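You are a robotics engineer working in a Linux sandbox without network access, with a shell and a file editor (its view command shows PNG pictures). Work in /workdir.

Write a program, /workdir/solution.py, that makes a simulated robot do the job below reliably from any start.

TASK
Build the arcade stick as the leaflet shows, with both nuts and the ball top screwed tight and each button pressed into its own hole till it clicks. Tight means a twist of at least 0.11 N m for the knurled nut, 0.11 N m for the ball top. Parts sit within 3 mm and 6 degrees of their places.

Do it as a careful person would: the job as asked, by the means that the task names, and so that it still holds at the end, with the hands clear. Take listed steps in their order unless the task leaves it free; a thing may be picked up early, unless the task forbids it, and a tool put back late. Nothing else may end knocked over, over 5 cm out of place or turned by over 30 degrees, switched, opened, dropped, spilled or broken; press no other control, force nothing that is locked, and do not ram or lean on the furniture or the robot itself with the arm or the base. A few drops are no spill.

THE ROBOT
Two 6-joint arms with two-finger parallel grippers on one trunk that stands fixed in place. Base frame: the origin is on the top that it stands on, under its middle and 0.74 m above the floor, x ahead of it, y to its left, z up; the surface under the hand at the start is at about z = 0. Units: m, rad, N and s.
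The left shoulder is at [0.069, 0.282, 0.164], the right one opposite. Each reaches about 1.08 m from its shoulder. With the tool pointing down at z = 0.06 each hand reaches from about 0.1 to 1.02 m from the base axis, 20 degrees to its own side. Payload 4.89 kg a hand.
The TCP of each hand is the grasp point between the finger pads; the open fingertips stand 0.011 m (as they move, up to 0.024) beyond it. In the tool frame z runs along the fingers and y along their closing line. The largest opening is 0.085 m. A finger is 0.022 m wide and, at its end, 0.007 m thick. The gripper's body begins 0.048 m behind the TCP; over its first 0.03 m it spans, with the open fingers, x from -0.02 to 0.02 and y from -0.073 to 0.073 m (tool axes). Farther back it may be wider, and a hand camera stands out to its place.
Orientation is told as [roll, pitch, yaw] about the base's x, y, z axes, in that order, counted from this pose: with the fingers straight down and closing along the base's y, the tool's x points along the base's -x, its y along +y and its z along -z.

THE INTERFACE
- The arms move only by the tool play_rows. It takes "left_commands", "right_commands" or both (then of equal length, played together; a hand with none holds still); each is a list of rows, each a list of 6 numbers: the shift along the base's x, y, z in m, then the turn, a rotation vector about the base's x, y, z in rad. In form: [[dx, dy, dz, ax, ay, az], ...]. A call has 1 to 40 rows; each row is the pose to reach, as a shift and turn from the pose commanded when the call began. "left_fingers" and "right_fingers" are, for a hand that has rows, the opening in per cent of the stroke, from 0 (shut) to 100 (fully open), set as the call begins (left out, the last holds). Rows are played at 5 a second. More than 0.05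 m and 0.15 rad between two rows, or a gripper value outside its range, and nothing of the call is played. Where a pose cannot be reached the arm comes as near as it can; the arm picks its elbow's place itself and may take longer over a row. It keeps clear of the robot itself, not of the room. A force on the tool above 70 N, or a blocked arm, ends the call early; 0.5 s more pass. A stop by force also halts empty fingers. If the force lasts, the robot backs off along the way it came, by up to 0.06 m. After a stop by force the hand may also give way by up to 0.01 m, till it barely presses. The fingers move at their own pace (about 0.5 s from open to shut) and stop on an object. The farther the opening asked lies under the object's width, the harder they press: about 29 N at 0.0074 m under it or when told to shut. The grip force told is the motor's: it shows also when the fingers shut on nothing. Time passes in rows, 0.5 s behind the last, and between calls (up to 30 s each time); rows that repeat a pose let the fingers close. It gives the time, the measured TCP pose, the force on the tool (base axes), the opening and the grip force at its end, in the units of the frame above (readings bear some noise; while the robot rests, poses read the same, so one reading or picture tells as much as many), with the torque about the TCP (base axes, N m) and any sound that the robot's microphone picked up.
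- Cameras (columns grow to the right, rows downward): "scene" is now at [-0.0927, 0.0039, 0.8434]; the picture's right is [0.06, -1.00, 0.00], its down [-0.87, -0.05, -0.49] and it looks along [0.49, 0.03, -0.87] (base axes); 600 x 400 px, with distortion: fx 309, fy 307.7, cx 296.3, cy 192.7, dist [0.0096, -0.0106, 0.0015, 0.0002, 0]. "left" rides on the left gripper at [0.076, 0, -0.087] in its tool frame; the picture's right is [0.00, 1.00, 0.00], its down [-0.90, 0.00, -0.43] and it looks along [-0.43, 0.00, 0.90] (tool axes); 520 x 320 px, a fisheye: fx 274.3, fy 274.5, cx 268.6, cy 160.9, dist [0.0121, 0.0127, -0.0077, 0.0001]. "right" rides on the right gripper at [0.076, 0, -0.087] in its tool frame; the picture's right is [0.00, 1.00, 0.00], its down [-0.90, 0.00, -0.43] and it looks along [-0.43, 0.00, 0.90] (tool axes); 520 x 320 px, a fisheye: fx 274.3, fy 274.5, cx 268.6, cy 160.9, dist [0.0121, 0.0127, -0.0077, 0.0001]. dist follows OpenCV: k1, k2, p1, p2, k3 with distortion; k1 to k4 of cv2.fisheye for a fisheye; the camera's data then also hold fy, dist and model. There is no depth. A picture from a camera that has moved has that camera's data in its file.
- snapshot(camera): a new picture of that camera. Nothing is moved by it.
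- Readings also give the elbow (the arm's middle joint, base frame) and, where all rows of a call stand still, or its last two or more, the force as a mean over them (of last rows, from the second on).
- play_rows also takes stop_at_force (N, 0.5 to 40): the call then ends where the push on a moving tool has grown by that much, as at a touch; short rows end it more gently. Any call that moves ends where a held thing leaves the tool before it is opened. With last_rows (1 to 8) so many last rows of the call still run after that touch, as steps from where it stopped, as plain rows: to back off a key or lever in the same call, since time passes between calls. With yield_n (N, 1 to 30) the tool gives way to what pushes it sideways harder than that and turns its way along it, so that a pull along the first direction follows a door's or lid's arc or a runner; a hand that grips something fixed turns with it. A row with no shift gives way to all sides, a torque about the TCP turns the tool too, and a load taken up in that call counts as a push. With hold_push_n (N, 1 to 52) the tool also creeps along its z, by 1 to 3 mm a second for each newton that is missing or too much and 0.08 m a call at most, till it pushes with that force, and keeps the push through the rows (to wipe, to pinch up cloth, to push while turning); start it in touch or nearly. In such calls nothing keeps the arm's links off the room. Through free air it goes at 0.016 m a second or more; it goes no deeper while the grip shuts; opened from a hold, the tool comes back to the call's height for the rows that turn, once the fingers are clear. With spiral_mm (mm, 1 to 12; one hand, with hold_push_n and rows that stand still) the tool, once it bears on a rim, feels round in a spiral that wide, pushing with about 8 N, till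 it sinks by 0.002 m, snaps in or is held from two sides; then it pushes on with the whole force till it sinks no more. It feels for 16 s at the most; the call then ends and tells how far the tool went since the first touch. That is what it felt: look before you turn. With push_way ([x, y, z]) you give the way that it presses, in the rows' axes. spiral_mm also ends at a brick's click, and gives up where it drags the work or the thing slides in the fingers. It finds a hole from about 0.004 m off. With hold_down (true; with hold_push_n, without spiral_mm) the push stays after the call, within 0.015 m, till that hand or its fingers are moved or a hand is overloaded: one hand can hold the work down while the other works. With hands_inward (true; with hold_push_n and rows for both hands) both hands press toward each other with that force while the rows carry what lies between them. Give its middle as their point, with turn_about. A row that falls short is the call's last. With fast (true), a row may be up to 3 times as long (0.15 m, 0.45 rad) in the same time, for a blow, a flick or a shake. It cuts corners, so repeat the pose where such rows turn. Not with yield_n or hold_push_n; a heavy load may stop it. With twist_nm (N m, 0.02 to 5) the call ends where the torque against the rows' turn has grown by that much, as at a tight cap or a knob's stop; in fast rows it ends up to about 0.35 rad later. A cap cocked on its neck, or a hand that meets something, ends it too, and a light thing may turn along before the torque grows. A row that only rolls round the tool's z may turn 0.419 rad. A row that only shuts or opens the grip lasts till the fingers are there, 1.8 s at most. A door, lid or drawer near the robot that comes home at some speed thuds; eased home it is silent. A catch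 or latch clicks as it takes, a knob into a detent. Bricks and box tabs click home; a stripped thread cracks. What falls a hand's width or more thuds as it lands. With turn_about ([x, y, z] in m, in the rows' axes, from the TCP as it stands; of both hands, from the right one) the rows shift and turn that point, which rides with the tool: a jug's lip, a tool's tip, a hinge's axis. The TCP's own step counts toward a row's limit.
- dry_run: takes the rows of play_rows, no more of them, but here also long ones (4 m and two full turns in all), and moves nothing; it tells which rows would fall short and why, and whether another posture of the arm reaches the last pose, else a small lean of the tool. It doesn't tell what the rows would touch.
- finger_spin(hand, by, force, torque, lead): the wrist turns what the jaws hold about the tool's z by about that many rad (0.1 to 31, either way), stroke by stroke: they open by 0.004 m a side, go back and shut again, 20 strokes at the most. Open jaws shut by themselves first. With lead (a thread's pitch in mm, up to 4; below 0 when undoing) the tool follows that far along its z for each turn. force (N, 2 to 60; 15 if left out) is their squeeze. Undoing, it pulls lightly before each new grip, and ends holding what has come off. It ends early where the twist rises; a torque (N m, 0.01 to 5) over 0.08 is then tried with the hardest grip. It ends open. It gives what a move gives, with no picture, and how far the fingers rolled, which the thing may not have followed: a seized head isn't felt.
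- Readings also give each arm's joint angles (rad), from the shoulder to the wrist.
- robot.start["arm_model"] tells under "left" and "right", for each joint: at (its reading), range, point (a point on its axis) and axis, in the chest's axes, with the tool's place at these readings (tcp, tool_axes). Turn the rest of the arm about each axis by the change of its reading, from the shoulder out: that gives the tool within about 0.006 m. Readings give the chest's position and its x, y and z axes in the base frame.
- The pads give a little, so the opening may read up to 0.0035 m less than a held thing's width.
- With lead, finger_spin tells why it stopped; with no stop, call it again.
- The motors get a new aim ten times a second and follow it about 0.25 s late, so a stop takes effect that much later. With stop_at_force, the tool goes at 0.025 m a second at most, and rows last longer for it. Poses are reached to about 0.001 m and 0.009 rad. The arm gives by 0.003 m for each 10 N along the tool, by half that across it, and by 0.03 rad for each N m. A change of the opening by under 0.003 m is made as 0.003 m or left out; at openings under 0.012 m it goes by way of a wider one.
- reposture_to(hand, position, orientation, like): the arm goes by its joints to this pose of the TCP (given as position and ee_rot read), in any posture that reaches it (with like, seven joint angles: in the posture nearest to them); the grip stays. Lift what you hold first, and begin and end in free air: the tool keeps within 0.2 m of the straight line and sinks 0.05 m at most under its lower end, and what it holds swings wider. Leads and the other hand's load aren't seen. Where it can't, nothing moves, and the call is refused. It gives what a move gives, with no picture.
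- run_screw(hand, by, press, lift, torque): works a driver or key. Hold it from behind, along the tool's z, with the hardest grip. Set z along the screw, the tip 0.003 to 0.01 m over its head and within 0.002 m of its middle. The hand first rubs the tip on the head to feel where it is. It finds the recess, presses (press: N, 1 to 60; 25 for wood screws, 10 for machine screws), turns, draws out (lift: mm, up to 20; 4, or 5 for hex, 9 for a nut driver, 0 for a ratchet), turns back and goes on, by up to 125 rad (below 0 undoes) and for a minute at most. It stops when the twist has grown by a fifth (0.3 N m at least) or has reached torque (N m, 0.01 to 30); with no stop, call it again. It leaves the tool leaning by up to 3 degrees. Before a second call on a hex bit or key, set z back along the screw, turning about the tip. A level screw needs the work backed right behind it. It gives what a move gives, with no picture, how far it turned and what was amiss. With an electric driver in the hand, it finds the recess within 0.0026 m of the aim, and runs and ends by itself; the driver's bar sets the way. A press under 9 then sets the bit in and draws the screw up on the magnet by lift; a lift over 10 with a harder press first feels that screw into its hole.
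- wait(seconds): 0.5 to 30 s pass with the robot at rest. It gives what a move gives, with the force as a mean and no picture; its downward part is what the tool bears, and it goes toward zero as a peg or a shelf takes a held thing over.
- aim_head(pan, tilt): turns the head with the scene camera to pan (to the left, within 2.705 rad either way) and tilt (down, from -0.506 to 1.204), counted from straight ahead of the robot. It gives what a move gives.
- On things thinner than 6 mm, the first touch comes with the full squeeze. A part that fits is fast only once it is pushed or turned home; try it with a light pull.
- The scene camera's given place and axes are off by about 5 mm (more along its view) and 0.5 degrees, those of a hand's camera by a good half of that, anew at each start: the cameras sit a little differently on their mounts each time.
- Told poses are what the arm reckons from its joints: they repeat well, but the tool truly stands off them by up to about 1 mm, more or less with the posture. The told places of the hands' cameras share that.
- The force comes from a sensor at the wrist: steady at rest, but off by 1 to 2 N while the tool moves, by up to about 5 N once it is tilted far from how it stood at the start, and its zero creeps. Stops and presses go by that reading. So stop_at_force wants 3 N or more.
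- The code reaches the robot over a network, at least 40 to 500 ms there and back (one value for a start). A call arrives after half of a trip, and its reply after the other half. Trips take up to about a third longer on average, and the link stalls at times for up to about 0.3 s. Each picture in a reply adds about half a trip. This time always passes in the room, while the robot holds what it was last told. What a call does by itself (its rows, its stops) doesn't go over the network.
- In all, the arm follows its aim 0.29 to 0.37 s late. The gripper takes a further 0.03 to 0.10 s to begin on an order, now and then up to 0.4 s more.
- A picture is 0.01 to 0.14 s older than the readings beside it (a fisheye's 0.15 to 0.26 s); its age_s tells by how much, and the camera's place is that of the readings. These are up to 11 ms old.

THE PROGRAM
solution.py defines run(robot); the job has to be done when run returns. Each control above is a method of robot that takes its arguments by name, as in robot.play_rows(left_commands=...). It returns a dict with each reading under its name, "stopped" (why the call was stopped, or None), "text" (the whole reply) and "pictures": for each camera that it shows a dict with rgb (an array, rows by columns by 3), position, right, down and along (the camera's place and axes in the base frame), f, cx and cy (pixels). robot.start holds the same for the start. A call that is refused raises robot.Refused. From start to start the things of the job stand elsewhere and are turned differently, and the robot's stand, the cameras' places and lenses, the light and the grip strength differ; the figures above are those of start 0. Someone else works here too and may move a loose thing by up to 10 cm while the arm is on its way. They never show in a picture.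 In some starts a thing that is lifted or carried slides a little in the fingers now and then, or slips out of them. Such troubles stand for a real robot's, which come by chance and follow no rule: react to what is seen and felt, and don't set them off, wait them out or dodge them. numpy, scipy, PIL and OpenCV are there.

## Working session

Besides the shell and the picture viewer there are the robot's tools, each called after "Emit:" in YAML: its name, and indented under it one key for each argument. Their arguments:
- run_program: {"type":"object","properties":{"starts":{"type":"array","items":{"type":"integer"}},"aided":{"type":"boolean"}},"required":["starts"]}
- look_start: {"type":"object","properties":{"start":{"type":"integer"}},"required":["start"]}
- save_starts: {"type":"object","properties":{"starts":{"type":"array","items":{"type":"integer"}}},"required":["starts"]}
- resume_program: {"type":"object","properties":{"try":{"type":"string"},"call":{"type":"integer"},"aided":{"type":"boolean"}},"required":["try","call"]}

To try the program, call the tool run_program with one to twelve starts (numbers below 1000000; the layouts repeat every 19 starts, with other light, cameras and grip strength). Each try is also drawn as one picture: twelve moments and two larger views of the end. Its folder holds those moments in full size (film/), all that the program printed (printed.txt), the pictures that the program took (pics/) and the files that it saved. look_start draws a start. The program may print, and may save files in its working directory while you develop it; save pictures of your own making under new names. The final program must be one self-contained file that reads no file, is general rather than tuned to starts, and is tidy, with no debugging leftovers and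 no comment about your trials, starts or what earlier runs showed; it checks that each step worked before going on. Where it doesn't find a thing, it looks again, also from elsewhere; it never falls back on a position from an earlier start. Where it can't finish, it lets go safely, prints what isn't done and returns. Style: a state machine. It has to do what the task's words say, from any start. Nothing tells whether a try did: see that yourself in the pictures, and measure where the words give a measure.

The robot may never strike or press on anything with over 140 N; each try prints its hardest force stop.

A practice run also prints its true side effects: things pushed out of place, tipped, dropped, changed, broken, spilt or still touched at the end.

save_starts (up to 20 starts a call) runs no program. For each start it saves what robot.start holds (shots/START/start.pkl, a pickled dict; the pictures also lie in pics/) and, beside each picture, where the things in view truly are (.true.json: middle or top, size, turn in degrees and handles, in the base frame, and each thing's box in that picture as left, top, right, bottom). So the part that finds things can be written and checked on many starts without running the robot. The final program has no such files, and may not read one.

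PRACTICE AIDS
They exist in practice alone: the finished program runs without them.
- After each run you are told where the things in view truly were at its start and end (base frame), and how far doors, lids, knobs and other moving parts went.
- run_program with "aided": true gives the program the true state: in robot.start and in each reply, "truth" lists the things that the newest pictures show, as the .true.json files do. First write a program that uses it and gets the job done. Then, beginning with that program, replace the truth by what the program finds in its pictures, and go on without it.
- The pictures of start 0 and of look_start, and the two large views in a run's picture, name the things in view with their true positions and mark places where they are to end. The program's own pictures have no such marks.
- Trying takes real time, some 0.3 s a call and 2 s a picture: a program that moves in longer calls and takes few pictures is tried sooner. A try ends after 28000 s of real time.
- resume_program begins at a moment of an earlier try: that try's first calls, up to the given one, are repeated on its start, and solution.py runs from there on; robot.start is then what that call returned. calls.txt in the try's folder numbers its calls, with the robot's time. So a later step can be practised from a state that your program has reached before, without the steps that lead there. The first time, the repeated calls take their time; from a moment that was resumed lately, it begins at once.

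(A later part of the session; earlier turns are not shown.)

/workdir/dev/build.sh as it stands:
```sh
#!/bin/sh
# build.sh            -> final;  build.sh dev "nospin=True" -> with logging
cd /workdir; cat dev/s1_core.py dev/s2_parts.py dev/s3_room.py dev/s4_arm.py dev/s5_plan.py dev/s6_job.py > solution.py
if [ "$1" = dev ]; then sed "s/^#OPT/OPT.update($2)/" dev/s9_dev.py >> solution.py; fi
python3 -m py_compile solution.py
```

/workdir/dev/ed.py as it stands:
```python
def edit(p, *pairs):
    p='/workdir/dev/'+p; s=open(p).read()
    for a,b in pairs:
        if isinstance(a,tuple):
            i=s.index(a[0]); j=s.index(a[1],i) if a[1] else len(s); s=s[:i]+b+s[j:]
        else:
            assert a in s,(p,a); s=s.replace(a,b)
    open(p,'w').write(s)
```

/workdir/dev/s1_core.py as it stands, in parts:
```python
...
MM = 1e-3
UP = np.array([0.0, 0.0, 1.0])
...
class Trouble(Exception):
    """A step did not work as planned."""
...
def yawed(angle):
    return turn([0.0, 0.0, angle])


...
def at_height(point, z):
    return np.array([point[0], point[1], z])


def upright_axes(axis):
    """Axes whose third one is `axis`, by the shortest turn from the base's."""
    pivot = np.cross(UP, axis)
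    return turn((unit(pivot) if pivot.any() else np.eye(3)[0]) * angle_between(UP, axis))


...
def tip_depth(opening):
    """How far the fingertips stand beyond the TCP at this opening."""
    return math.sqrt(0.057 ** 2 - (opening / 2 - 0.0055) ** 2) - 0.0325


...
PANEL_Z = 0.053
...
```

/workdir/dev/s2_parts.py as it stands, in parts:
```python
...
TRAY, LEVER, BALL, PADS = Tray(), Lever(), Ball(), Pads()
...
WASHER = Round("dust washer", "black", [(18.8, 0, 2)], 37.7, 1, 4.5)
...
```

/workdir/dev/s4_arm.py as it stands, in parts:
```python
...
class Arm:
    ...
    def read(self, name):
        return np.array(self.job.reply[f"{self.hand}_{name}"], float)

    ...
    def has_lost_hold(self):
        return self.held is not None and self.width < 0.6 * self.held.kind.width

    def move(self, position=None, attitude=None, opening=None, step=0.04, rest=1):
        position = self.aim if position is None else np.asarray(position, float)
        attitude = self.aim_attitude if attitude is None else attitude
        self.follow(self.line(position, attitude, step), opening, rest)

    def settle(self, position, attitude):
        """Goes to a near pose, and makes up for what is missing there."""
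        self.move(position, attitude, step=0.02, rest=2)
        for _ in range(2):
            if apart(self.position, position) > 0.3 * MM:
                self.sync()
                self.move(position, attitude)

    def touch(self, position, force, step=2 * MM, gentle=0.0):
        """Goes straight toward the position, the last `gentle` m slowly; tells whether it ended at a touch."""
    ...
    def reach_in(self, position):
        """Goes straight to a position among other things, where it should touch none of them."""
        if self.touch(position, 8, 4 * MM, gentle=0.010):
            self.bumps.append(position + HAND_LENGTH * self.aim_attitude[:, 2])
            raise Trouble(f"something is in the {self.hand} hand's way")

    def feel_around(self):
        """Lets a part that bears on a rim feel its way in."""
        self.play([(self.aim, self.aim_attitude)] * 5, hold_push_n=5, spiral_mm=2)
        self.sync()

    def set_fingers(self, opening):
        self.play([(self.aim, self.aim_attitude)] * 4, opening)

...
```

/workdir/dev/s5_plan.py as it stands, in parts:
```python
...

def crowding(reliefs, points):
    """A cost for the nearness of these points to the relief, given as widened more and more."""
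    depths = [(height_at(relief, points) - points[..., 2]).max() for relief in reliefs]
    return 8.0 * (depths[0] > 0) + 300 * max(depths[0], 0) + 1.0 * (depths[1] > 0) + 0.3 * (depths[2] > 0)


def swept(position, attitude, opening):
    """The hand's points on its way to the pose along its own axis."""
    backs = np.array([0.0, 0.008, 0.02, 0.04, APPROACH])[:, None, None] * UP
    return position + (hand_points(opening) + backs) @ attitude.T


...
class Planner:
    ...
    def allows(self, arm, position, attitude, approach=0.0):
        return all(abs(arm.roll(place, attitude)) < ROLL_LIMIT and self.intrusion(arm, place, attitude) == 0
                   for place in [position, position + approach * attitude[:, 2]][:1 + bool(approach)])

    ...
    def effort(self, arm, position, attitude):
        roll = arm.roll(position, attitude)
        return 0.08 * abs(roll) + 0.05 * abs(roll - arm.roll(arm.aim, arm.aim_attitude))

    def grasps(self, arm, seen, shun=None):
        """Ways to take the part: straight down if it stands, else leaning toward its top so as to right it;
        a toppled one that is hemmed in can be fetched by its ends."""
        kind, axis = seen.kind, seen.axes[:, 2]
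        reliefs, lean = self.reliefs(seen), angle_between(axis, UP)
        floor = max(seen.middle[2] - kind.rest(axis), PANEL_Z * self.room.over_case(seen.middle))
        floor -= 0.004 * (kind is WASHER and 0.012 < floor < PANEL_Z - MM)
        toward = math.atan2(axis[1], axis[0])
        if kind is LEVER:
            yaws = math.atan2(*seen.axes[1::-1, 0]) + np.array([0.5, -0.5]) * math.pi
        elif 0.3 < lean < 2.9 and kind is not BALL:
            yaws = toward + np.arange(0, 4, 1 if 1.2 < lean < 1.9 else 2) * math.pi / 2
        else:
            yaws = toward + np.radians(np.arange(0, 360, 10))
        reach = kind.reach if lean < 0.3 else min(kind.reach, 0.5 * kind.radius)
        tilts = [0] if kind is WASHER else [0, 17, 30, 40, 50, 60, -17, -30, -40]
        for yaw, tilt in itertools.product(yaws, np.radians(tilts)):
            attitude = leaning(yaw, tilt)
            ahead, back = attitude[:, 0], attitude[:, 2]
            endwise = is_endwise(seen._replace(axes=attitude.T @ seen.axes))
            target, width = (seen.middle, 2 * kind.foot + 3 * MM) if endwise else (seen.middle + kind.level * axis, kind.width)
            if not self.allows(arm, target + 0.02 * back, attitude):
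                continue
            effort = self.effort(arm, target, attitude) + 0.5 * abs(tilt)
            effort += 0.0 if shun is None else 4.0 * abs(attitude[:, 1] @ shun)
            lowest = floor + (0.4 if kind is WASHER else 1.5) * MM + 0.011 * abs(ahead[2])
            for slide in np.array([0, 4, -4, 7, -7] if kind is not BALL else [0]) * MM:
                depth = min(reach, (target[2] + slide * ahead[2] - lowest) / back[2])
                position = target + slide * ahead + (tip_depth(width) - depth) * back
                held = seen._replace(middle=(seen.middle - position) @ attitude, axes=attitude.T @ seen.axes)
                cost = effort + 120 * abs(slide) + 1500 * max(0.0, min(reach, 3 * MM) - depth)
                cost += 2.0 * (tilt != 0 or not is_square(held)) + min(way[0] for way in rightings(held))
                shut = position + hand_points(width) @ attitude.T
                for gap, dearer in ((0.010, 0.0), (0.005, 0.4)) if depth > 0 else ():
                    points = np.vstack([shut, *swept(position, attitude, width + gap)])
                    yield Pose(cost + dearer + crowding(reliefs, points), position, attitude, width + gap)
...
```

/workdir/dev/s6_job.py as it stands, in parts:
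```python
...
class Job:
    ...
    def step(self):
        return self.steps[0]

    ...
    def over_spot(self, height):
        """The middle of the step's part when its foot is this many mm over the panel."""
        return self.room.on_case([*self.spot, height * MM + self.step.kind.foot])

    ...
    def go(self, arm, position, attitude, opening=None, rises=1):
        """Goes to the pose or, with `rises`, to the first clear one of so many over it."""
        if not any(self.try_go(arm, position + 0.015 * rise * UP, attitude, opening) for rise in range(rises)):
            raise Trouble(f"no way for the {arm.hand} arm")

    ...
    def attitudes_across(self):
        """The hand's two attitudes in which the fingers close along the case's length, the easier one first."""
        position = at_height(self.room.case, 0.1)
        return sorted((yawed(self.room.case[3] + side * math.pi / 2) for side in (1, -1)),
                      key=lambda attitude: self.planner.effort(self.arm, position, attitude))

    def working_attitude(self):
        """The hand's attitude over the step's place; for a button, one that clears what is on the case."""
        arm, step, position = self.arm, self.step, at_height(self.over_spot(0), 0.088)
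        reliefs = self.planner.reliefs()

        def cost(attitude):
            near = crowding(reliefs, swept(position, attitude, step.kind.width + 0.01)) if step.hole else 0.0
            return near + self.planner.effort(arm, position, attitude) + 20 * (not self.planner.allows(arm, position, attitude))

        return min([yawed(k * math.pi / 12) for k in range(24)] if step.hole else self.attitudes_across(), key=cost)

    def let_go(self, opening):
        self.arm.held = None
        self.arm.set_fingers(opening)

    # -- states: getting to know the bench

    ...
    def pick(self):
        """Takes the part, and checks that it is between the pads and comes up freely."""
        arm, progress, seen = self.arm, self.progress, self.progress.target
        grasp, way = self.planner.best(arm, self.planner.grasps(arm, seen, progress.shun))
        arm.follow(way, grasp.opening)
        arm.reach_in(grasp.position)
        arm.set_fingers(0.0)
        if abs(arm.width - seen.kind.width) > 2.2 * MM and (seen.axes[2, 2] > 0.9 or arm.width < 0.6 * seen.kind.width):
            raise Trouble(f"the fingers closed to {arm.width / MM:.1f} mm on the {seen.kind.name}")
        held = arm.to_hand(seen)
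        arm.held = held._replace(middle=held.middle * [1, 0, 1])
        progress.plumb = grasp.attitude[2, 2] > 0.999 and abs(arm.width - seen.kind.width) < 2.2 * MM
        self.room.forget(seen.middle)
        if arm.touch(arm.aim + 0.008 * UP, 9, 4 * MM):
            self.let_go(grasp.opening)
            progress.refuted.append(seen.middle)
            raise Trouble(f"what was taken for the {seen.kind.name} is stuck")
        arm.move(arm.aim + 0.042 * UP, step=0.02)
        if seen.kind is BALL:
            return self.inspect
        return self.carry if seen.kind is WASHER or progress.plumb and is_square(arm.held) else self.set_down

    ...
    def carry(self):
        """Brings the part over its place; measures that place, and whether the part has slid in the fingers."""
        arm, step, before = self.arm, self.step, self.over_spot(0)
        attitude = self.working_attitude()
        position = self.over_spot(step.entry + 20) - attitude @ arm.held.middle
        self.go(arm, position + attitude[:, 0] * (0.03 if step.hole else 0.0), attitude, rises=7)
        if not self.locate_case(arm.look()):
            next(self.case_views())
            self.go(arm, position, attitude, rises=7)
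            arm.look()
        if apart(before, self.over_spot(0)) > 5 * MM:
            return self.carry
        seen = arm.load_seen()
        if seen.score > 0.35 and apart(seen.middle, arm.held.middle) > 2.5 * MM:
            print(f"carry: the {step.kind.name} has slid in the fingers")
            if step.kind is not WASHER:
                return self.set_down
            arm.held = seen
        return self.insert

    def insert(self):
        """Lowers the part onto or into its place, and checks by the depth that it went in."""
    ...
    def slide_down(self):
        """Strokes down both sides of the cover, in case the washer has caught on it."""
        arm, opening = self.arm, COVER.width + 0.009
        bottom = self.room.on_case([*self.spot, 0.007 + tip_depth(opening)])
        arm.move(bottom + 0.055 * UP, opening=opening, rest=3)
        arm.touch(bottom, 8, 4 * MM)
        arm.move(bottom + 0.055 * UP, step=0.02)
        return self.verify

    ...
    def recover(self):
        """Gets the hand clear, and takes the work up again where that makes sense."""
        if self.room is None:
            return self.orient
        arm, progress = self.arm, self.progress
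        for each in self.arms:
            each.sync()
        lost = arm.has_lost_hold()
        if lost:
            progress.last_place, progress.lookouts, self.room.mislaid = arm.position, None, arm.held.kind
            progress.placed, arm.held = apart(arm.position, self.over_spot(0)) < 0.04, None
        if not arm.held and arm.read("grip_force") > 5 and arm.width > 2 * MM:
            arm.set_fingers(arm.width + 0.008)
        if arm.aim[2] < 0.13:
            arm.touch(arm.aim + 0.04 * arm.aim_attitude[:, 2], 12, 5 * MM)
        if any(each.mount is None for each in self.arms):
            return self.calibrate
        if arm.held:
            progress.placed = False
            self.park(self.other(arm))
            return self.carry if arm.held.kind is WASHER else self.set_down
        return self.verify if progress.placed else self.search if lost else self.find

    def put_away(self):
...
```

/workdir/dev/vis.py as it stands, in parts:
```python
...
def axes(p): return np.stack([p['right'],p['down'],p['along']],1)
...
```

```bash
cd /workdir && python3 - <<'EOF'
import sys; sys.path.insert(0,'dev')
from ed import edit
edit('s5_plan.py',
 ('''def crowding(reliefs, points):''', '''def lies_flat(seen):
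    """Whether this is the washer off its pedestal, where the fingertips cannot get down beside it."""
    return seen.kind is WASHER and abs(seen.middle[2] - seen.kind.foot - TRAY.pedestal[2]) > 2 * MM


def crowding(reliefs, points):'''),
 ('''        floor -= 0.004 * (kind is WASHER and 0.012 < floor < PANEL_Z - MM)
''', '''        floor -= 0.004 * (kind is WASHER and not lies_flat(seen))
'''),
 ('''        tilts = [0] if kind is WASHER else [0, 17, 30, 40, 50, 60, -17, -30, -40]
''', '''        tilts = [17, 45, -17] if lies_flat(seen) else [0] if kind is WASHER else [0, 17, 30, 40, 50, 60, -17, -30, -40]
'''),
 ('''            for slide in np.array([0, 4, -4, 7, -7] if kind is not BALL else [0]) * MM:
''', '''            slides = [-10.5 * np.sign(tilt)] if lies_flat(seen) else [0] if kind is BALL else [0, 4, -4, 7, -7]
            for slide in np.array(slides) * MM:
'''),
)
edit('s4_arm.py',
 ('''        return self.held is not None and self.width < 0.6 * self.held.kind.width
''', '''        return self.held is not None and (self.width < 0.6 * self.held.kind.width or self.read("grip_force") < 3)
'''),
 ('''    def feel_around(self):''', '''    def pinch(self, position, width):
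        """Feels for the floor about the position, and closes the fingertips along it onto a thin part."""
        self.reach_in(position + 0.006 * UP)
        if not self.touch(position - 0.004 * UP, 3, 1.3 * MM):
            raise Trouble("the floor is not where it was seen")
        self.move(self.aim + (tip_depth(width) - tip_depth(self.width)) * self.aim_attitude[:, 2], rest=2)
        self.set_fingers(width - 3.4 * MM)

    def feel_around(self):'''),
)
edit('s6_job.py',
 ('''        arm.reach_in(grasp.position)
        arm.set_fingers(0.0)
        if abs(arm.width - seen.kind.width) > 2.2 * MM and (seen.axes[2, 2] > 0.9 or arm.width < 0.6 * seen.kind.width):
''', '''        if lies_flat(seen):
            arm.pinch(grasp.position, seen.kind.width)
        else:
            arm.reach_in(grasp.position)
            arm.set_fingers(0.0)
        if abs(arm.width - seen.kind.width) > 2.5 * MM and (seen.axes[2, 2] > 0.9 or arm.width < 0.6 * seen.kind.width):
'''),
 ('''        attitude = self.working_attitude()
        position = self.over_spot(step.entry + 20) - attitude @ arm.held.middle
''', '''        attitude = self.working_attitude()
        if step.kind is WASHER:
            attitude = attitude @ upright_axes(arm.held.axes[:, 2]).T
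        position = self.over_spot(step.entry + 20) - attitude @ arm.held.middle
'''),
 ('''        arm.move(bottom + 0.055 * UP, opening=opening, rest=3)
''', '''        arm.move(bottom + 0.055 * UP, self.working_attitude(), opening, rest=3)
'''),
)
EOF
dev/build.sh dev "nospin=True,first=[0,3,4,9],rdrop=[4],seed=1"; grep -n "def line" -A3 dev/s4_arm.py | head
```

```text
83:    def line(self, position, attitude, step=0.04, start=None):
84-        """Poses along a straight line; the hand rolls the way that keeps its wrist in range."""
85-        first, first_attitude = start or (self.aim, self.aim_attitude)
86-        rolls = self.roll(first, first_attitude), self.roll(position, attitude)
```

```bash
cd /workdir && python3 - <<'EOF'
import sys; sys.path.insert(0,'dev')
from ed import edit
edit('s6_job.py',
 (('    def working_attitude(self):','    def let_go('), '''    def working_attitude(self):
        """The hand's attitude over the step's place: for a button, one that clears what is on the case, and
        for the washer in hand, one that holds it level."""
        arm, step, position = self.arm, self.step, at_height(self.over_spot(0), 0.088)
        reliefs = self.planner.reliefs()
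        lean = upright_axes(arm.held.axes[:, 2] if arm.held and step.kind is WASHER else UP).T
        attitudes = [yawed(k * math.pi / 12) for k in range(24)] if step.hole else self.attitudes_across()

        def cost(attitude):
            near = crowding(reliefs, swept(position, attitude, step.kind.width + 0.01)) if step.hole else 0.0
            barred = not self.planner.allows(arm, position, attitude)
            return near + self.planner.effort(arm, position, attitude) + 20 * barred

        return min((attitude @ lean for attitude in attitudes), key=cost)

'''),
 ('''        if step.kind is WASHER:
            attitude = attitude @ upright_axes(arm.held.axes[:, 2]).T
''', ''),
)
EOF
dev/build.sh dev "nospin=True,first=[0,3,4,9],rdrop=[4],seed=1"
```

```text
(no output)
```

Emit:
run_program:
  starts: [0,2,5,7,10,16]

```text
start 0: the program ran to its end; ended at 735 s after 536 calls; force stops 0; side effects: none; picture: runs/020_start0/film.png
truly, at the start (base frame, m): arcade stick case middle [0.363, 0.0, 0.034], turned -91.0 degrees; lever unit middle [0.43, 0.214, 0.041], turned 72.0 degrees; shaft cover middle [0.285, 0.328, 0.02], turned -167.0 degrees; dust washer middle [0.376, 0.3, 0.018], turned -91.0 degrees; knurled nut middle [0.25, 0.185, 0.012], turned -116.0 degrees; knurled nut middle [0.25, 0.257, 0.012], turned -145.0 degrees; ball top middle [0.435, 0.313, 0.021], turned -19.0 degrees; small start button middle [0.489, 0.035, 0.019], turned -68.0 degrees; green arcade button middle [0.464, -0.312, 0.019], turned 59.0 degrees; yellow arcade button middle [0.36, -0.185, 0.019], turned -91.0 degrees; red arcade button middle [0.249, -0.235, 0.019], turned 115.0 degrees; white arcade button middle [0.241, -0.301, 0.019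], turned 163.0 degrees; blue arcade button middle [0.285, -0.184, 0.019], turned -91.0 degrees; orange arcade button middle [0.39, -0.31, 0.019], turned 143.0 degrees; arcade stick leaflet middle [0.625, 0.0, 0.133], turned -90.0 degrees; microfibre cloth middle [0.453, 0.472, 0.019], its own corners [[0.443, 0.539, 0.001], [0.343, 0.473, 0.01], [0.379, 0.451, 0.049], [0.596, 0.472, 0.001]], 28% lying open
truly, at the end (base frame, m): arcade stick case middle [0.363, 0.0, 0.034], turned -91.0 degrees; lever unit middle [0.355, 0.062, 0.059], turned 89.0 degrees; shaft cover middle [0.355, 0.061, 0.071], turned -177.0 degrees; dust washer middle [0.355, 0.063, 0.084], turned 146.0 degrees; knurled nut middle [0.25, 0.185, 0.012], turned -116.0 degrees; knurled nut middle [0.25, 0.257, 0.012], turned -145.0 degrees; ball top middle [0.435, 0.313, 0.021], turned -19.0 degrees; small start button middle [0.489, 0.035, 0.019], turned -68.0 degrees; green arcade button middle [0.464, -0.312, 0.019], turned 59.0 degrees; yellow arcade button middle [0.36, -0.185, 0.019], turned -91.0 degrees; red arcade button middle [0.249, -0.235, 0.019], turned 115.0 degrees; white arcade button middle [0.241, -0.301, 0.019], turned 163.0 degrees; blue arcade button middle [0.285, -0.184, 0.019], turned -91.0 degrees; orange arcade button middle [0.39, -0.31, 0.019], turned 143.0 degrees; microfibre cloth middle [0.453, 0.472, 0.019], its own corners [[0.443, 0.539, 0.001], [0.343, 0.473, 0.01], [0.379, 0.451, 0.049], [0.596, 0.472, 0.001]], 28% lying open; grey job tray middle [0.363, 0.0, 0.011], turned -91.0 degrees
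rdrop: TEST DROP at [357.8  96.  129.6]
missing: the dust washer is not in its place
insert: the dust washer left the fingers
missing: the dust washer is not in its place
search: the dust washer is nowhere to be seen
Not done: dust washer, start button

start 2: the program ran to its end; ended at 472 s after 252 calls; force stops 0; side effects: none; picture: runs/020_start2/film.png
truly, at the start (base frame, m): arcade stick case middle [0.32, 0.0, 0.034], turned -90.0 degrees; lever unit middle [0.367, 0.175, 0.041], turned 92.0 degrees; shaft cover middle [0.187, 0.243, 0.02], turned 69.0 degrees; dust washer middle [0.33, 0.3, 0.018], turned -90.0 degrees; knurled nut middle [0.218, 0.192, 0.012], turned 23.0 degrees; knurled nut middle [0.27, 0.262, 0.012], turned -99.0 degrees; ball top middle [0.445, 0.298, 0.021], turned 146.0 degrees; small start button middle [0.387, -0.19, 0.019], turned -100.0 degrees; green arcade button middle [0.372, -0.303, 0.019], turned -35.0 degrees; yellow arcade button middle [0.32, -0.185, 0.019], turned -90.0 degrees; red arcade button middle [0.189, -0.256, 0.019], turned -124.0 degrees; white arcade button middle [0.245, -0.389, 0.014], turned 8.0 degrees; blue arcade button middle [0.224, -0.188, 0.019], turned 57.0 degrees; orange arcade button middle [0.444, -0.325, 0.019], turned 63.0 degrees; arcade stick leaflet middle [0.575, 0.0, 0.133], turned -90.0 degrees; microfibre cloth middle [0.403, 0.472, 0.019], its own corners [[0.393, 0.539, 0.001], [0.293, 0.473, 0.01], [0.329, 0.451, 0.049], [0.546, 0.472, 0.001]], 28% lying open
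truly, at the end (base frame, m): arcade stick case middle [0.32, 0.0, 0.034], turned -90.0 degrees; lever unit middle [0.311, 0.062, 0.059], turned 90.0 degrees; shaft cover middle [0.311, 0.062, 0.071], turned 76.0 degrees; dust washer middle [0.31, 0.062, 0.057], turned -5.0 degrees; knurled nut middle [0.218, 0.192, 0.012], turned 24.0 degrees; knurled nut middle [0.27, 0.262, 0.012], turned -99.0 degrees; ball top middle [0.445, 0.298, 0.021], turned 146.0 degrees; small start button middle [0.378, 0.004, 0.047], turned -75.0 degrees; green arcade button middle [0.372, -0.303, 0.019], turned -35.0 degrees; yellow arcade button middle [0.32, -0.185, 0.019], turned -90.0 degrees; red arcade button middle [0.189, -0.256, 0.019], turned -124.0 degrees; white arcade button middle [0.245, -0.389, 0.014], turned 8.0 degrees; blue arcade button middle [0.224, -0.188, 0.019], turned 57.0 degrees; orange arcade button middle [0.444, -0.325, 0.019], turned 63.0 degrees; microfibre cloth middle [0.403, 0.472, 0.019], its own corners [[0.393, 0.539, 0.001], [0.293, 0.473, 0.01], [0.329, 0.451, 0.049], [0.546, 0.472, 0.001]], 28% lying open; grey job tray middle [0.32, 0.0, 0.011], turned -90.0 degrees
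rdrop: TEST DROP at [317.3 130.1 122.4]
missing: the dust washer is not in its place
The arcade stick is built.

start 5: the program ran to its end; ended at 436 s after 234 calls; force stops 0; side effects: none; picture: runs/020_start5/film.png
truly, at the start (base frame, m): arcade stick case middle [0.37, -0.05, 0.034], turned -90.0 degrees; lever unit middle [0.42, 0.15, 0.041], turned -90.0 degrees; shaft cover middle [0.273, 0.291, 0.02], turned -169.0 degrees; dust washer middle [0.38, 0.25, 0.018], turned -90.0 degrees; knurled nut middle [0.237, 0.165, 0.012], turned -48.0 degrees; knurled nut middle [0.252, 0.253, 0.012], turned -93.0 degrees; ball top middle [0.568, 0.3, 0.017], turned 46.0 degrees; small start button middle [0.418, -0.237, 0.019], turned -172.0 degrees; green arcade button middle [0.491, -0.315, 0.019], turned 51.0 degrees; yellow arcade button middle [0.37, -0.235, 0.019], turned -90.0 degrees; red arcade button middle [0.285, -0.312, 0.019], turned 87.0 degrees; white arcade button middle [0.302, -0.459, 0.014], turned 39.0 degrees; blue arcade button middle [0.157, -0.245, 0.014], turned -114.0 degrees; orange arcade button middle [0.412, -0.386, 0.019], turned -32.0 degrees; arcade stick leaflet middle [0.625, -0.05, 0.133], turned -90.0 degrees; grey job tray middle [0.37, -0.05, 0.011], turned -90.0 degrees
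truly, at the end (base frame, m): arcade stick case middle [0.37, -0.05, 0.034], turned -90.0 degrees; lever unit middle [0.361, 0.012, 0.059], turned -90.0 degrees; shaft cover middle [0.361, 0.012, 0.071], turned 179.0 degrees; dust washer middle [0.36, 0.012, 0.057], turned 41.0 degrees; knurled nut middle [0.237, 0.165, 0.012], turned -48.0 degrees; knurled nut middle [0.252, 0.253, 0.012], turned -93.0 degrees; ball top middle [0.568, 0.3, 0.017], turned 46.0 degrees; small start button middle [0.428, -0.046, 0.047], turned -156.0 degrees; green arcade button middle [0.491, -0.315, 0.019], turned 51.0 degrees; yellow arcade button middle [0.37, -0.235, 0.019], turned -90.0 degrees; red arcade button middle [0.285, -0.312, 0.019], turned 87.0 degrees; white arcade button middle [0.302, -0.459, 0.014], turned 39.0 degrees; blue arcade button middle [0.157, -0.245, 0.014], turned -114.0 degrees; orange arcade button middle [0.412, -0.386, 0.019], turned -32.0 degrees; microfibre cloth middle [0.453, 0.422, 0.019], its own corners [[0.443, 0.489, 0.001], [0.343, 0.423, 0.01], [0.379, 0.401, 0.049], [0.596, 0.422, 0.001]], 28% lying open; grey job tray middle [0.37, -0.05, 0.011], turned -90.0 degrees
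rdrop: TEST DROP at [377.7 215.7  93.5]
pick: the fingers closed to 34.0 mm on the dust washer
The arcade stick is built.

start 7: the program ran to its end; ended at 466 s after 259 calls; force stops 0; side effects: none; picture: runs/020_start7/film.png
truly, at the start (base frame, m): arcade stick case middle [0.37, 0.0, 0.034], turned -90.0 degrees; lever unit middle [0.469, 0.218, 0.041], turned 176.0 degrees; shaft cover middle [0.262, 0.296, 0.02], turned 123.0 degrees; dust washer middle [0.38, 0.3, 0.018], turned -90.0 degrees; knurled nut middle [0.164, 0.196, 0.007], turned -105.0 degrees; knurled nut middle [0.309, 0.224, 0.012], turned -76.0 degrees; ball top middle [0.478, 0.341, 0.021], turned 23.0 degrees; small start button middle [0.485, -0.19, 0.019], turned -114.0 degrees; green arcade button middle [0.343, -0.34, 0.019], turned -84.0 degrees; yellow arcade button middle [0.498, -0.099, 0.019], turned 0.0 degrees; red arcade button middle [0.269, -0.247, 0.019], turned -169.0 degrees; white arcade button middle [0.204, -0.385, 0.014], turned 67.0 degrees; blue arcade button middle [0.295, -0.185, 0.019], turned -90.0 degrees; orange arcade button middle [0.415, -0.282, 0.019], turned -39.0 degrees; arcade stick leaflet middle [0.625, 0.0, 0.133], turned -90.0 degrees; grey job tray middle [0.37, 0.0, 0.011], turned -90.0 degrees
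truly, at the end (base frame, m): arcade stick case middle [0.37, 0.0, 0.034], turned -90.0 degrees; lever unit middle [0.362, 0.062, 0.059], turned 90.0 degrees; shaft cover middle [0.362, 0.062, 0.071], turned 128.0 degrees; dust washer middle [0.362, 0.062, 0.057], turned -140.0 degrees; knurled nut middle [0.164, 0.196, 0.007], turned -105.0 degrees; knurled nut middle [0.309, 0.224, 0.012], turned -76.0 degrees; ball top middle [0.478, 0.341, 0.021], turned 23.0 degrees; small start button middle [0.428, 0.004, 0.047], turned -94.0 degrees; green arcade button middle [0.343, -0.34, 0.019], turned -84.0 degrees; yellow arcade button middle [0.498, -0.099, 0.019], turned 0.0 degrees; red arcade button middle [0.269, -0.247, 0.019], turned -169.0 degrees; white arcade button middle [0.204, -0.385, 0.014], turned 67.0 degrees; blue arcade button middle [0.295, -0.185, 0.019], turned -90.0 degrees; orange arcade button middle [0.415, -0.282, 0.019], turned -39.0 degrees; microfibre cloth middle [0.453, 0.472, 0.019], its own corners [[0.443, 0.539, 0.001], [0.343, 0.473, 0.01], [0.379, 0.451, 0.049], [0.596, 0.472, 0.001]], 28% lying open; grey job tray middle [0.37, 0.0, 0.011], turned -90.0 degrees
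insert: the lever unit stopped at -26.2 mm
rdrop: TEST DROP at [374.9 231.6 100.8]
pick: the fingers closed to 35.2 mm on the dust washer
The arcade stick is built.

start 10: the program ran to its end; ended at 434 s after 285 calls; force stops 0; side effects: none; picture: runs/020_start10/film.png
truly, at the start (base frame, m): arcade stick case middle [0.37, -0.05, 0.034], turned -90.0 degrees; lever unit middle [0.42, 0.15, 0.041], turned -90.0 degrees; shaft cover middle [0.304, 0.293, 0.02], turned 167.0 degrees; dust washer middle [0.38, 0.25, 0.018], turned -90.0 degrees; knurled nut middle [0.209, 0.152, 0.007], turned 124.0 degrees; knurled nut middle [0.252, 0.268, 0.012], turned 101.0 degrees; ball top middle [0.595, 0.339, 0.017], turned -68.0 degrees; small start button middle [0.321, -0.216, 0.019], turned 89.0 degrees; green arcade button middle [0.452, -0.328, 0.019], turned 48.0 degrees; yellow arcade button middle [0.48, -0.216, 0.019], turned -61.0 degrees; red arcade button middle [0.276, -0.303, 0.019], turned 159.0 degrees; white arcade button middle [0.316, -0.478, 0.014], turned 32.0 degrees; blue arcade button middle [0.269, -0.23, 0.019], turned -137.0 degrees; orange arcade button middle [0.387, -0.324, 0.019], turned 72.0 degrees; arcade stick leaflet middle [0.625, -0.05, 0.133], turned -90.0 degrees; microfibre cloth middle [0.453, 0.422, 0.019], its own corners [[0.443, 0.489, 0.001], [0.343, 0.423, 0.01], [0.379, 0.401, 0.049], [0.596, 0.422, 0.001]], 28% lying open
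truly, at the end (base frame, m): arcade stick case middle [0.37, -0.05, 0.034], turned -90.0 degrees; lever unit middle [0.362, 0.011, 0.059], turned -90.0 degrees; shaft cover middle [0.362, 0.011, 0.071], turned 168.0 degrees; dust washer middle [0.362, 0.011, 0.057], turned -51.0 degrees; knurled nut middle [0.209, 0.152, 0.007], turned 124.0 degrees; knurled nut middle [0.252, 0.268, 0.012], turned 101.0 degrees; ball top middle [0.595, 0.339, 0.017], turned -68.0 degrees; small start button middle [0.428, -0.046, 0.047], turned 59.0 degrees; green arcade button middle [0.452, -0.328, 0.019], turned 48.0 degrees; yellow arcade button middle [0.48, -0.216, 0.019], turned -61.0 degrees; red arcade button middle [0.276, -0.303, 0.019], turned 159.0 degrees; white arcade button middle [0.316, -0.478, 0.014], turned 32.0 degrees; blue arcade button middle [0.269, -0.23, 0.019], turned -137.0 degrees; orange arcade button middle [0.387, -0.324, 0.019], turned 72.0 degrees; microfibre cloth middle [0.453, 0.422, 0.019], its own corners [[0.443, 0.489, 0.001], [0.343, 0.423, 0.01], [0.379, 0.401, 0.049], [0.596, 0.422, 0.001]], 28% lying open; grey job tray middle [0.37, -0.05, 0.011], turned -90.0 degrees
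rdrop: TEST DROP at [369.7 113.4 115. ]
missing: the dust washer is not in its place
pick: the fingers closed to 34.8 mm on the dust washer
The arcade stick is built.

start 16: the program ran to its end; ended at 512 s after 323 calls; force stops 0; side effects: none; picture: runs/020_start16/film.png
truly, at the start (base frame, m): arcade stick case middle [0.391, -0.032, 0.034], turned -97.0 degrees; lever unit middle [0.343, 0.17, 0.041], turned -81.0 degrees; shaft cover middle [0.265, 0.198, 0.02], turned 166.0 degrees; dust washer middle [0.379, 0.249, 0.018], turned -91.0 degrees; knurled nut middle [0.248, 0.145, 0.012], turned 179.0 degrees; knurled nut middle [0.284, 0.345, 0.007], turned 73.0 degrees; ball top middle [0.448, 0.232, 0.021], turned -136.0 degrees; small start button middle [0.474, -0.267, 0.019], turned -180.0 degrees; green arcade button middle [0.464, -0.365, 0.019], turned -153.0 degrees; yellow arcade button middle [0.385, -0.227, 0.019], turned 71.0 degrees; red arcade button middle [0.269, -0.329, 0.019], turned -104.0 degrees; white arcade button middle [0.287, -0.389, 0.019], turned 173.0 degrees; blue arcade button middle [0.277, -0.242, 0.019], turned 157.0 degrees; orange arcade button middle [0.353, -0.369, 0.019], turned -116.0 degrees; arcade stick leaflet middle [0.625, -0.05, 0.133], turned -90.0 degrees; microfibre cloth middle [0.453, 0.422, 0.019], its own corners [[0.443, 0.489, 0.001], [0.343, 0.423, 0.01], [0.379, 0.401, 0.049], [0.596, 0.422, 0.001]], 28% lying open
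truly, at the end (base frame, m): arcade stick case middle [0.391, -0.032, 0.034], turned -97.0 degrees; lever unit middle [0.391, 0.031, 0.059], turned -97.0 degrees; shaft cover middle [0.391, 0.031, 0.071], turned 77.0 degrees; dust washer middle [0.39, 0.031, 0.057], turned -97.0 degrees; knurled nut middle [0.248, 0.145, 0.012], turned 179.0 degrees; ball top middle [0.448, 0.232, 0.021], turned -136.0 degrees; small start button middle [0.449, -0.035, 0.047], turned -160.0 degrees; green arcade button middle [0.464, -0.365, 0.019], turned -153.0 degrees; yellow arcade button middle [0.385, -0.227, 0.019], turned 71.0 degrees; red arcade button middle [0.269, -0.329, 0.019], turned -104.0 degrees; white arcade button middle [0.287, -0.389, 0.019], turned 173.0 degrees; blue arcade button middle [0.277, -0.242, 0.019], turned 157.0 degrees; orange arcade button middle [0.353, -0.369, 0.019], turned -116.0 degrees; microfibre cloth middle [0.453, 0.422, 0.019], its own corners [[0.443, 0.489, 0.001], [0.343, 0.423, 0.01], [0.379, 0.401, 0.049], [0.596, 0.422, 0.001]], 28% lying open; grey job tray middle [0.366, -0.051, 0.011], turned -91.0 degrees; arcade stick leaflet middle [0.625, -0.05, 0.133], turned -90.0 degrees
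carry: the left arm stopped short (stopped in row 5 (left hand): the held thing left the t
rdrop: TEST DROP at [385.1 140.4 111.6]
missing: the dust washer is not in its place
pick: the fingers closed to 31.9 mm on the dust washer
The arcade stick is built.
```

```bash
cd /workdir && for s in 0 5 7; do echo "== $s"; sed -n '/TEST DROP/,$p' runs/020_start$s/log.txt | cut -c1-170 | head -42; done
```

```text
== 0
135 t203 p31 c0 carry TROUBLE  TEST DROP at [357.8  96.  129.6]
150 t228 p35 c1 verify missing
150 t228 p35 c0 missing TROUBLE  the dust washer is not in its place
164 t246 p39 c2 find dust washer [359.2 169.5   6.2] ax [  0   0 100] s0.76
    row 9 (left hand): touch z 28.6 w 47.9 F [-0.3  0.1  0.8]
172 t262 p39 c0 pick w 36.4 tilt 17 held [ 10.1  -0.  -22.4]
175 t266 p40 c0 carry w 36.4 dx 0.4 dust washer [ 10.6   0.  -22.4] ax [-29   0  96] s0.90
    row 9 (left hand): the held thing left the tool z 114.6 w 33.9 F [0.1 0.8 0.7]
180 t273 p40 c0 insert TROUBLE  the dust washer left the fingers
196 t301 p44 c1 verify missing
196 t301 p44 c0 missing TROUBLE  the dust washer is not in its place
300 t434 p77 c0 search TROUBLE  the dust washer is nowhere to be seen
417 p113 refuted dust washer [495.6  31.3   6.2] ax [  0   0 100] s0.37
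417 t583 p113 c0 search TROUBLE  the dust washer is nowhere to be seen
533 p149 refuted dust washer [496.9  35.    6.2] ax [  0   0 100] s0.38
533 t728 p149 c0 search TROUBLE  the dust washer is nowhere to be seen
536 t735 p149 c0 finish 
== 5
137 t256 p31 c0 carry TROUBLE  TEST DROP at [377.7 215.7  93.5]
150 t274 p35 c2 find dust washer [382.7 210.8   6.2] ax [  0   0 100] s0.96
    row 9 (left hand): touch z 28.6 w 48.1 F [ 0.5 -1.1  1.4]
156 t290 p35 c0 pick TROUBLE  the fingers closed to 34.0 mm on the dust washer
167 t304 p38 c2 find dust washer [380.9 211.9   6.2] ax [  0   0 100] s0.94
    row 9 (left hand): touch z 28.5 w 48.1 F [ 0.1 -0.9  2. ]
    row 4 (left hand): the held thing left the tool z 30.6 w 36.8 F [ 0.6 -0.9  0.9]
175 t324 p38 c0 pick w 36.3 tilt 17 held [  9.6  -0.  -22.6]
178 t328 p39 c0 carry w 36.3 dx 0.7 dust washer [ 10.3  -0.  -22.6] ax [-29   0  96] s0.92
    row 13 (left hand): touch z 111.0 w 36.8 F [ 1.2 -0.7  0.4]
    the left: [-0.0029, -0.0004, -0.0304]; row 5 (left hand): sank/held z 80.4 w 36.8 F [ 0.3 -0.4  0.6]
183 t345 p39 c0 insert z 80.4
191 t360 p40 c0 verify judge dust washer [360.6  12.   56.6] ax [  0   0 100] s0.84 off [-1.1  0.1  0.1] turned 0
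203 t378 p43 c3 find start button [ 417.3 -235.8   18.2] ax [  0   0 100] s0.66
209 t395 p43 c2 pick w 27.1 tilt 0 held [ -0.3   0.  -28. ]
212 t398 p44 c0 carry w 26.9 dx 0.4 start button [  0.2  -0.  -28. ] ax [  0   0 100] s0.66
    row 9 (right hand): touch z 90.3 w 26.9 F [ 0.5 -0.3 -1. ]
217 t408 p44 c0 insert z 90.3
    row 8 (right hand): touch z 86.2 w 0.0 F [-0.1  0.7  0.8]
    heard: snap z 84.7 w 0.0 F [-3.8 -4.4 22.5]
229 t428 p44 c0 press 
232 t431 p45 c0 verify judge
234 t436 p45 c0 finish 
== 7
166 t305 p36 c0 carry TROUBLE  TEST DROP at [374.9 231.6 100.8]
179 t321 p40 c2 find dust washer [376.8 266.8   6.2] ax [  0   0 100] s0.96
    row 9 (left hand): touch z 28.8 w 48.3 F [-1.1  0.1  0. ]
185 t336 p40 c0 pick TROUBLE  the fingers closed to 35.2 mm on the dust washer
196 t350 p43 c2 find dust washer [376.2 267.3   6.2] ax [  0   0 100] s0.94
    row 9 (left hand): touch z 28.9 w 47.7 F [-1.1  0.3 -0.1]
204 t369 p43 c0 pick w 36.5 tilt 17 held [  9.4   0.  -22.9]
207 t373 p44 c0 carry w 36.5 dx -0.5 dust washer [  8.9  -0.  -22.9] ax [-29   0  96] s0.72
212 t385 p44 c0 insert z 82.0
220 t400 p45 c0 verify judge dust washer [361.3  61.2  56.9] ax [  0   0 100] s0.89 off [-0.3  0.1  0.4] turned 0
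232 t416 p48 c3 find start button [ 485.4 -189.9   18.2] ax [  0   0 100] s0.88
238 t432 p48 c2 pick w 27.2 tilt 0 held [  0.1  -0.  -27.9]
241 t435 p49 c0 carry w 27.2 dx 0.1 start button [  0.2   0.  -27.9] ax [  0   0 100] s0.79
244 t441 p49 c0 insert z 87.3
    row 8 (right hand): touch z 86.0 w 0.0 F [ 0.5 -0.8  1. ]
    heard: snap z 84.8 w 0.0 F [-1.9 -4.3 21.7]
254 t458 p49 c0 press 
257 t461 p50 c0 verify judge
259 t465 p50 c0 finish 
```

```bash
cd /workdir && for s in 10 16; do echo "== $s"; sed -n '/TEST DROP/,$p' runs/020_start$s/log.txt | cut -c1-170 | head -18; done; grep -B8 -A8 "lever unit stopped" runs/020_start7/log.txt | cut -c1-190;  grep -B4 -A8 "held thing left" runs/020_start16/log.txt | cut -c1-190 | head -30
```

```text
== 10
136 t215 p31 c0 carry TROUBLE  TEST DROP at [369.7 113.4 115. ]
151 t241 p35 c1 verify missing
151 t241 p35 c0 missing TROUBLE  the dust washer is not in its place
165 t259 p39 c2 find dust washer [369.4 140.6   6.2] ax [  0   0 100] s0.84
    row 9 (left hand): touch z 28.5 w 48.0 F [ 0.4 -0.4  0.7]
171 t273 p39 c0 pick TROUBLE  the fingers closed to 34.8 mm on the dust washer
182 t285 p42 c2 find dust washer [368.7 139.9   6.2] ax [  0   0 100] s0.86
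    row 9 (left hand): touch z 28.5 w 48.0 F [ 0.5 -0.2  0.8]
190 t301 p42 c0 pick w 36.8 tilt 17 held [ -9.8  -0.  -22.1]
193 t304 p43 c0 carry w 36.8 dx -0.0 dust washer [ -9.8  -0.  -22.1] ax [29  0 96] s0.80
196 t313 p43 c0 insert z 81.5
204 t326 p44 c0 verify judge dust washer [361.7  10.9  56.6] ax [  0   0 100] s0.89 off [ 0.1 -0.3  0.1] turned 0
214 p47 refuted start button [213.  164.6  12.5] ax [-99  -2  14] s0.48
253 t384 p59 c3 find start button [ 321.8 -216.9   18.2] ax [  0   0 100] s0.58
259 t398 p59 c2 pick w 27.2 tilt 0 held [ -0.6   0.  -28.2]
262 t401 p60 c0 carry w 27.2 dx 0.6 start button [  0.1   0.  -28.2] ax [  0   0 100] s0.67
267 t409 p60 c0 insert z 87.3
    row 8 (right hand): touch z 86.6 w 0.0 F [-0.2 -0.4  0.8]
== 16
213 t343 p46 c0 carry TROUBLE  TEST DROP at [385.1 140.4 111.6]
228 t369 p50 c1 verify missing
228 t369 p50 c0 missing TROUBLE  the dust washer is not in its place
242 t386 p54 c2 find dust washer [382.2 176.3   6.2] ax [  0   0 100] s0.92
    row 9 (left hand): touch z 28.7 w 48.3 F [0.1 0.9 0.5]
248 t400 p54 c0 pick TROUBLE  the fingers closed to 31.9 mm on the dust washer
    row 4 (left hand): the held thing left the tool z 45.6 w 33.8 F [-0.2  1.  -0.3]
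259 t410 p57 c3 find dust washer [383.5 175.2   6.2] ax [  0   0 100] s0.95
    row 9 (left hand): touch z 28.6 w 47.9 F [-0.4  0.7  0.4]
267 t427 p57 c0 pick w 36.5 tilt 17 held [ 10.4   0.  -22. ]
270 t429 p58 c0 carry w 36.5 dx -0.3 dust washer [ 10.1  -0.  -22. ] ax [-29   0  96] s0.71
275 t440 p58 c0 insert z 81.0
283 t454 p59 c0 verify judge dust washer [390.3  31.1  56.8] ax [  0   0 100] s0.87 off [-0.6  0.2  0.3] turned 0
295 t467 p62 c3 find start button [ 474.5 -267.2   18.2] ax [  0   0 100] s0.81
301 t481 p62 c2 pick w 27.4 tilt 0 held [  0.3  -0.  -28.2]
304 t485 p63 c0 carry w 27.4 dx 0.2 start button [  0.5  -0.  -28.2] ax [  0   0 100] s0.70
309 t492 p63 c0 insert z 87.9
    row 9 (right hand): touch z 85.7 w 0.0 F [0.7 0.1 0.7]
29 t53 p9 c9 survey tray [370.8   0.8   0. ] gre0.83 ora0.90 sta0.91 yel0.91 sha0.64 sha0.60 bal0.67 blu0.89 red0.87 whi0.60 whi0.51
43 t80 p13 c4 calibrate mount [-0.9 -0.1  1.3 -3.   0.8 -9.4] case [  369.8     0.1    53.  -1569.4]
58 t106 p18 c7 survey tray [370.7  -0.7   0. ] gre0.83 ora0.90 sta0.86 yel0.92 sha0.58 sha0.63 bal0.67 blu0.45 red0.87 whi0.60 whi0.51 bal0.85 dus0.90 lev0.86 red0.75 knu0.73 sha0.81 knu0.72
68 t123 p21 c3 find lever unit [469.3 218.3  37.2] ax [  0   0 100] s0.88
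74 t137 p21 c0 pick w 9.0 tilt 0 held [  0.3   0.  -27.9]
77 t142 p22 c0 carry w 9.0 dx -2.6 lever unit [ -2.3  -0.  -27.9] ax [  0   0 100] s0.16
    row 6 (left hand): touch z 114.5 w 9.0 F [ 0.   0.5 -1.9]
    the left: [0.0002, -0.0005, -0.0272]; row 5 (left hand): sank/held z 86.7 w 9.0 F [-0.3  0.1 -1.7]
82 t157 p22 c0 insert TROUBLE  the lever unit stopped at -26.2 mm
    row 9 (left hand): touch z 70.1 w 9.0 F [-0.2  0.4 -1.5]
89 t173 p23 c2 set_down at [370.4 189.8  42.2] tilt 0
99 t184 p26 c3 find lever unit [370.  189.6  37.2] ax [  0   0 100] s0.90
105 t198 p26 c0 pick w 9.0 tilt 0 held [ -0.3   0.  -27.7]
108 t201 p27 c0 carry w 9.0 dx -0.4 lever unit [ -0.7  -0.  -27.7] ax [  0   0 100] s0.56
    row 22 (left hand): touch z 83.0 w 9.0 F [-0.1  0.1 -1.3]
111 t210 p27 c0 insert z 83.0
116 t217 p28 c0 verify judge lever unit [361.6  61.2  55.5] ax [  0   0 100] s0.71 off [-0.1 -0.4  0. ] turned 0
80 t125 p22 c0 insert z 83.4
85 t131 p23 c0 verify judge lever unit [391.   31.1  55.5] ax [  0   0 100] s0.54 off [0.3 0.2 0. ] turned 0
95 t143 p26 c5 find shaft cover [265.  198.6  20.4] ax [  0   0 100] s0.87
101 t157 p26 c2 pick w 12.5 tilt 0 held [ -0.2  -0.  -26.6]
    row 5 (left hand): the held thing left the tool z 130.1 w 0.0 F [ 0.5  0.3 -0.5]
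103 t159 p26 c0 carry TROUBLE  the left arm stopped short (stopped in row 5 (left hand): the held thing left the tool; the commanded pose is
113 p29 refuted shaft cover [516.4  86.7  11.3] ax [   3 -100    0] s0.59
126 t191 p33 c6 find shaft cover [252.  181.2  11.3] ax [-95  30   0] s0.89
132 t205 p33 c0 pick w 12.5 tilt 0 held [  6.4   0.  -21.5]
    row 9 (left hand): touch z 36.7 w 12.5 F [-0.2  0.9  1.5]
139 t220 p34 c2 set_down at [284.9 195.6  21.4] tilt 64
149 t232 p37 c5 find shaft cover [271.9 192.1  11.3] ax [97 26  0] s0.94
156 t250 p37 c0 pick w 12.5 tilt 30 held [ -1.   -0.  -24.4]
    row 9 (left hand): touch z 32.5 w 12.5 F [ 0.2 -1.2 -1.4]
--
228 t369 p50 c0 missing TROUBLE  the dust washer is not in its place
242 t386 p54 c2 find dust washer [382.2 176.3   6.2] ax [  0   0 100] s0.92
    row 9 (left hand): touch z 28.7 w 48.3 F [0.1 0.9 0.5]
248 t400 p54 c0 pick TROUBLE  the fingers closed to 31.9 mm on the dust washer
    row 4 (left hand): the held thing left the tool z 45.6 w 33.8 F [-0.2  1.  -0.3]
259 t410 p57 c3 find dust washer [383.5 175.2   6.2] ax [  0   0 100] s0.95
    row 9 (left hand): touch z 28.6 w 47.9 F [-0.4  0.7  0.4]
267 t427 p57 c0 pick w 36.5 tilt 17 held [ 10.4   0.  -22. ]
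270 t429 p58 c0 carry w 36.5 dx -0.3 dust washer [ 10.1  -0.  -22. ] ax [-29   0  96] s0.71
275 t440 p58 c0 insert z 81.0
283 t454 p59 c0 verify judge dust washer [390.3  31.1  56.8] ax [  0   0 100] s0.87 off [-0.6  0.2  0.3] turned 0
295 t467 p62 c3 find start button [ 474.5 -267.2   18.2] ax [  0   0 100] s0.81
301 t481 p62 c2 pick w 27.4 tilt 0 held [  0.3  -0.  -28.2]
```

```bash
cd /workdir && python3 - <<'EOF'
import sys; sys.path.insert(0,'dev')
from ed import edit
edit('s4_arm.py',
 ('''        self.set_fingers(width - 3.4 * MM)
''', '''        for squeeze in (0.0, 3.4 * MM):
            self.set_fingers(width - squeeze)
'''))
edit('s6_job.py',
 ('''        arm.move(bottom + 0.055 * UP, self.working_attitude(), opening, rest=3)
''', '''        self.go(arm, bottom + 0.055 * UP, self.working_attitude(), opening, rises=3)
        arm.settle(bottom + 0.055 * UP, arm.aim_attitude)
'''),
 ('''        return self.verify if progress.placed else self.search if lost else self.find
''', '''        if progress.placed:
            return self.slide_down if self.step.kind is WASHER else self.verify
        return self.search if lost else self.find
'''))
EOF
dev/build.sh dev "nospin=True,first=[0,3,4],rdrop=[4],seed=2"
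```

```text
(no output)
```

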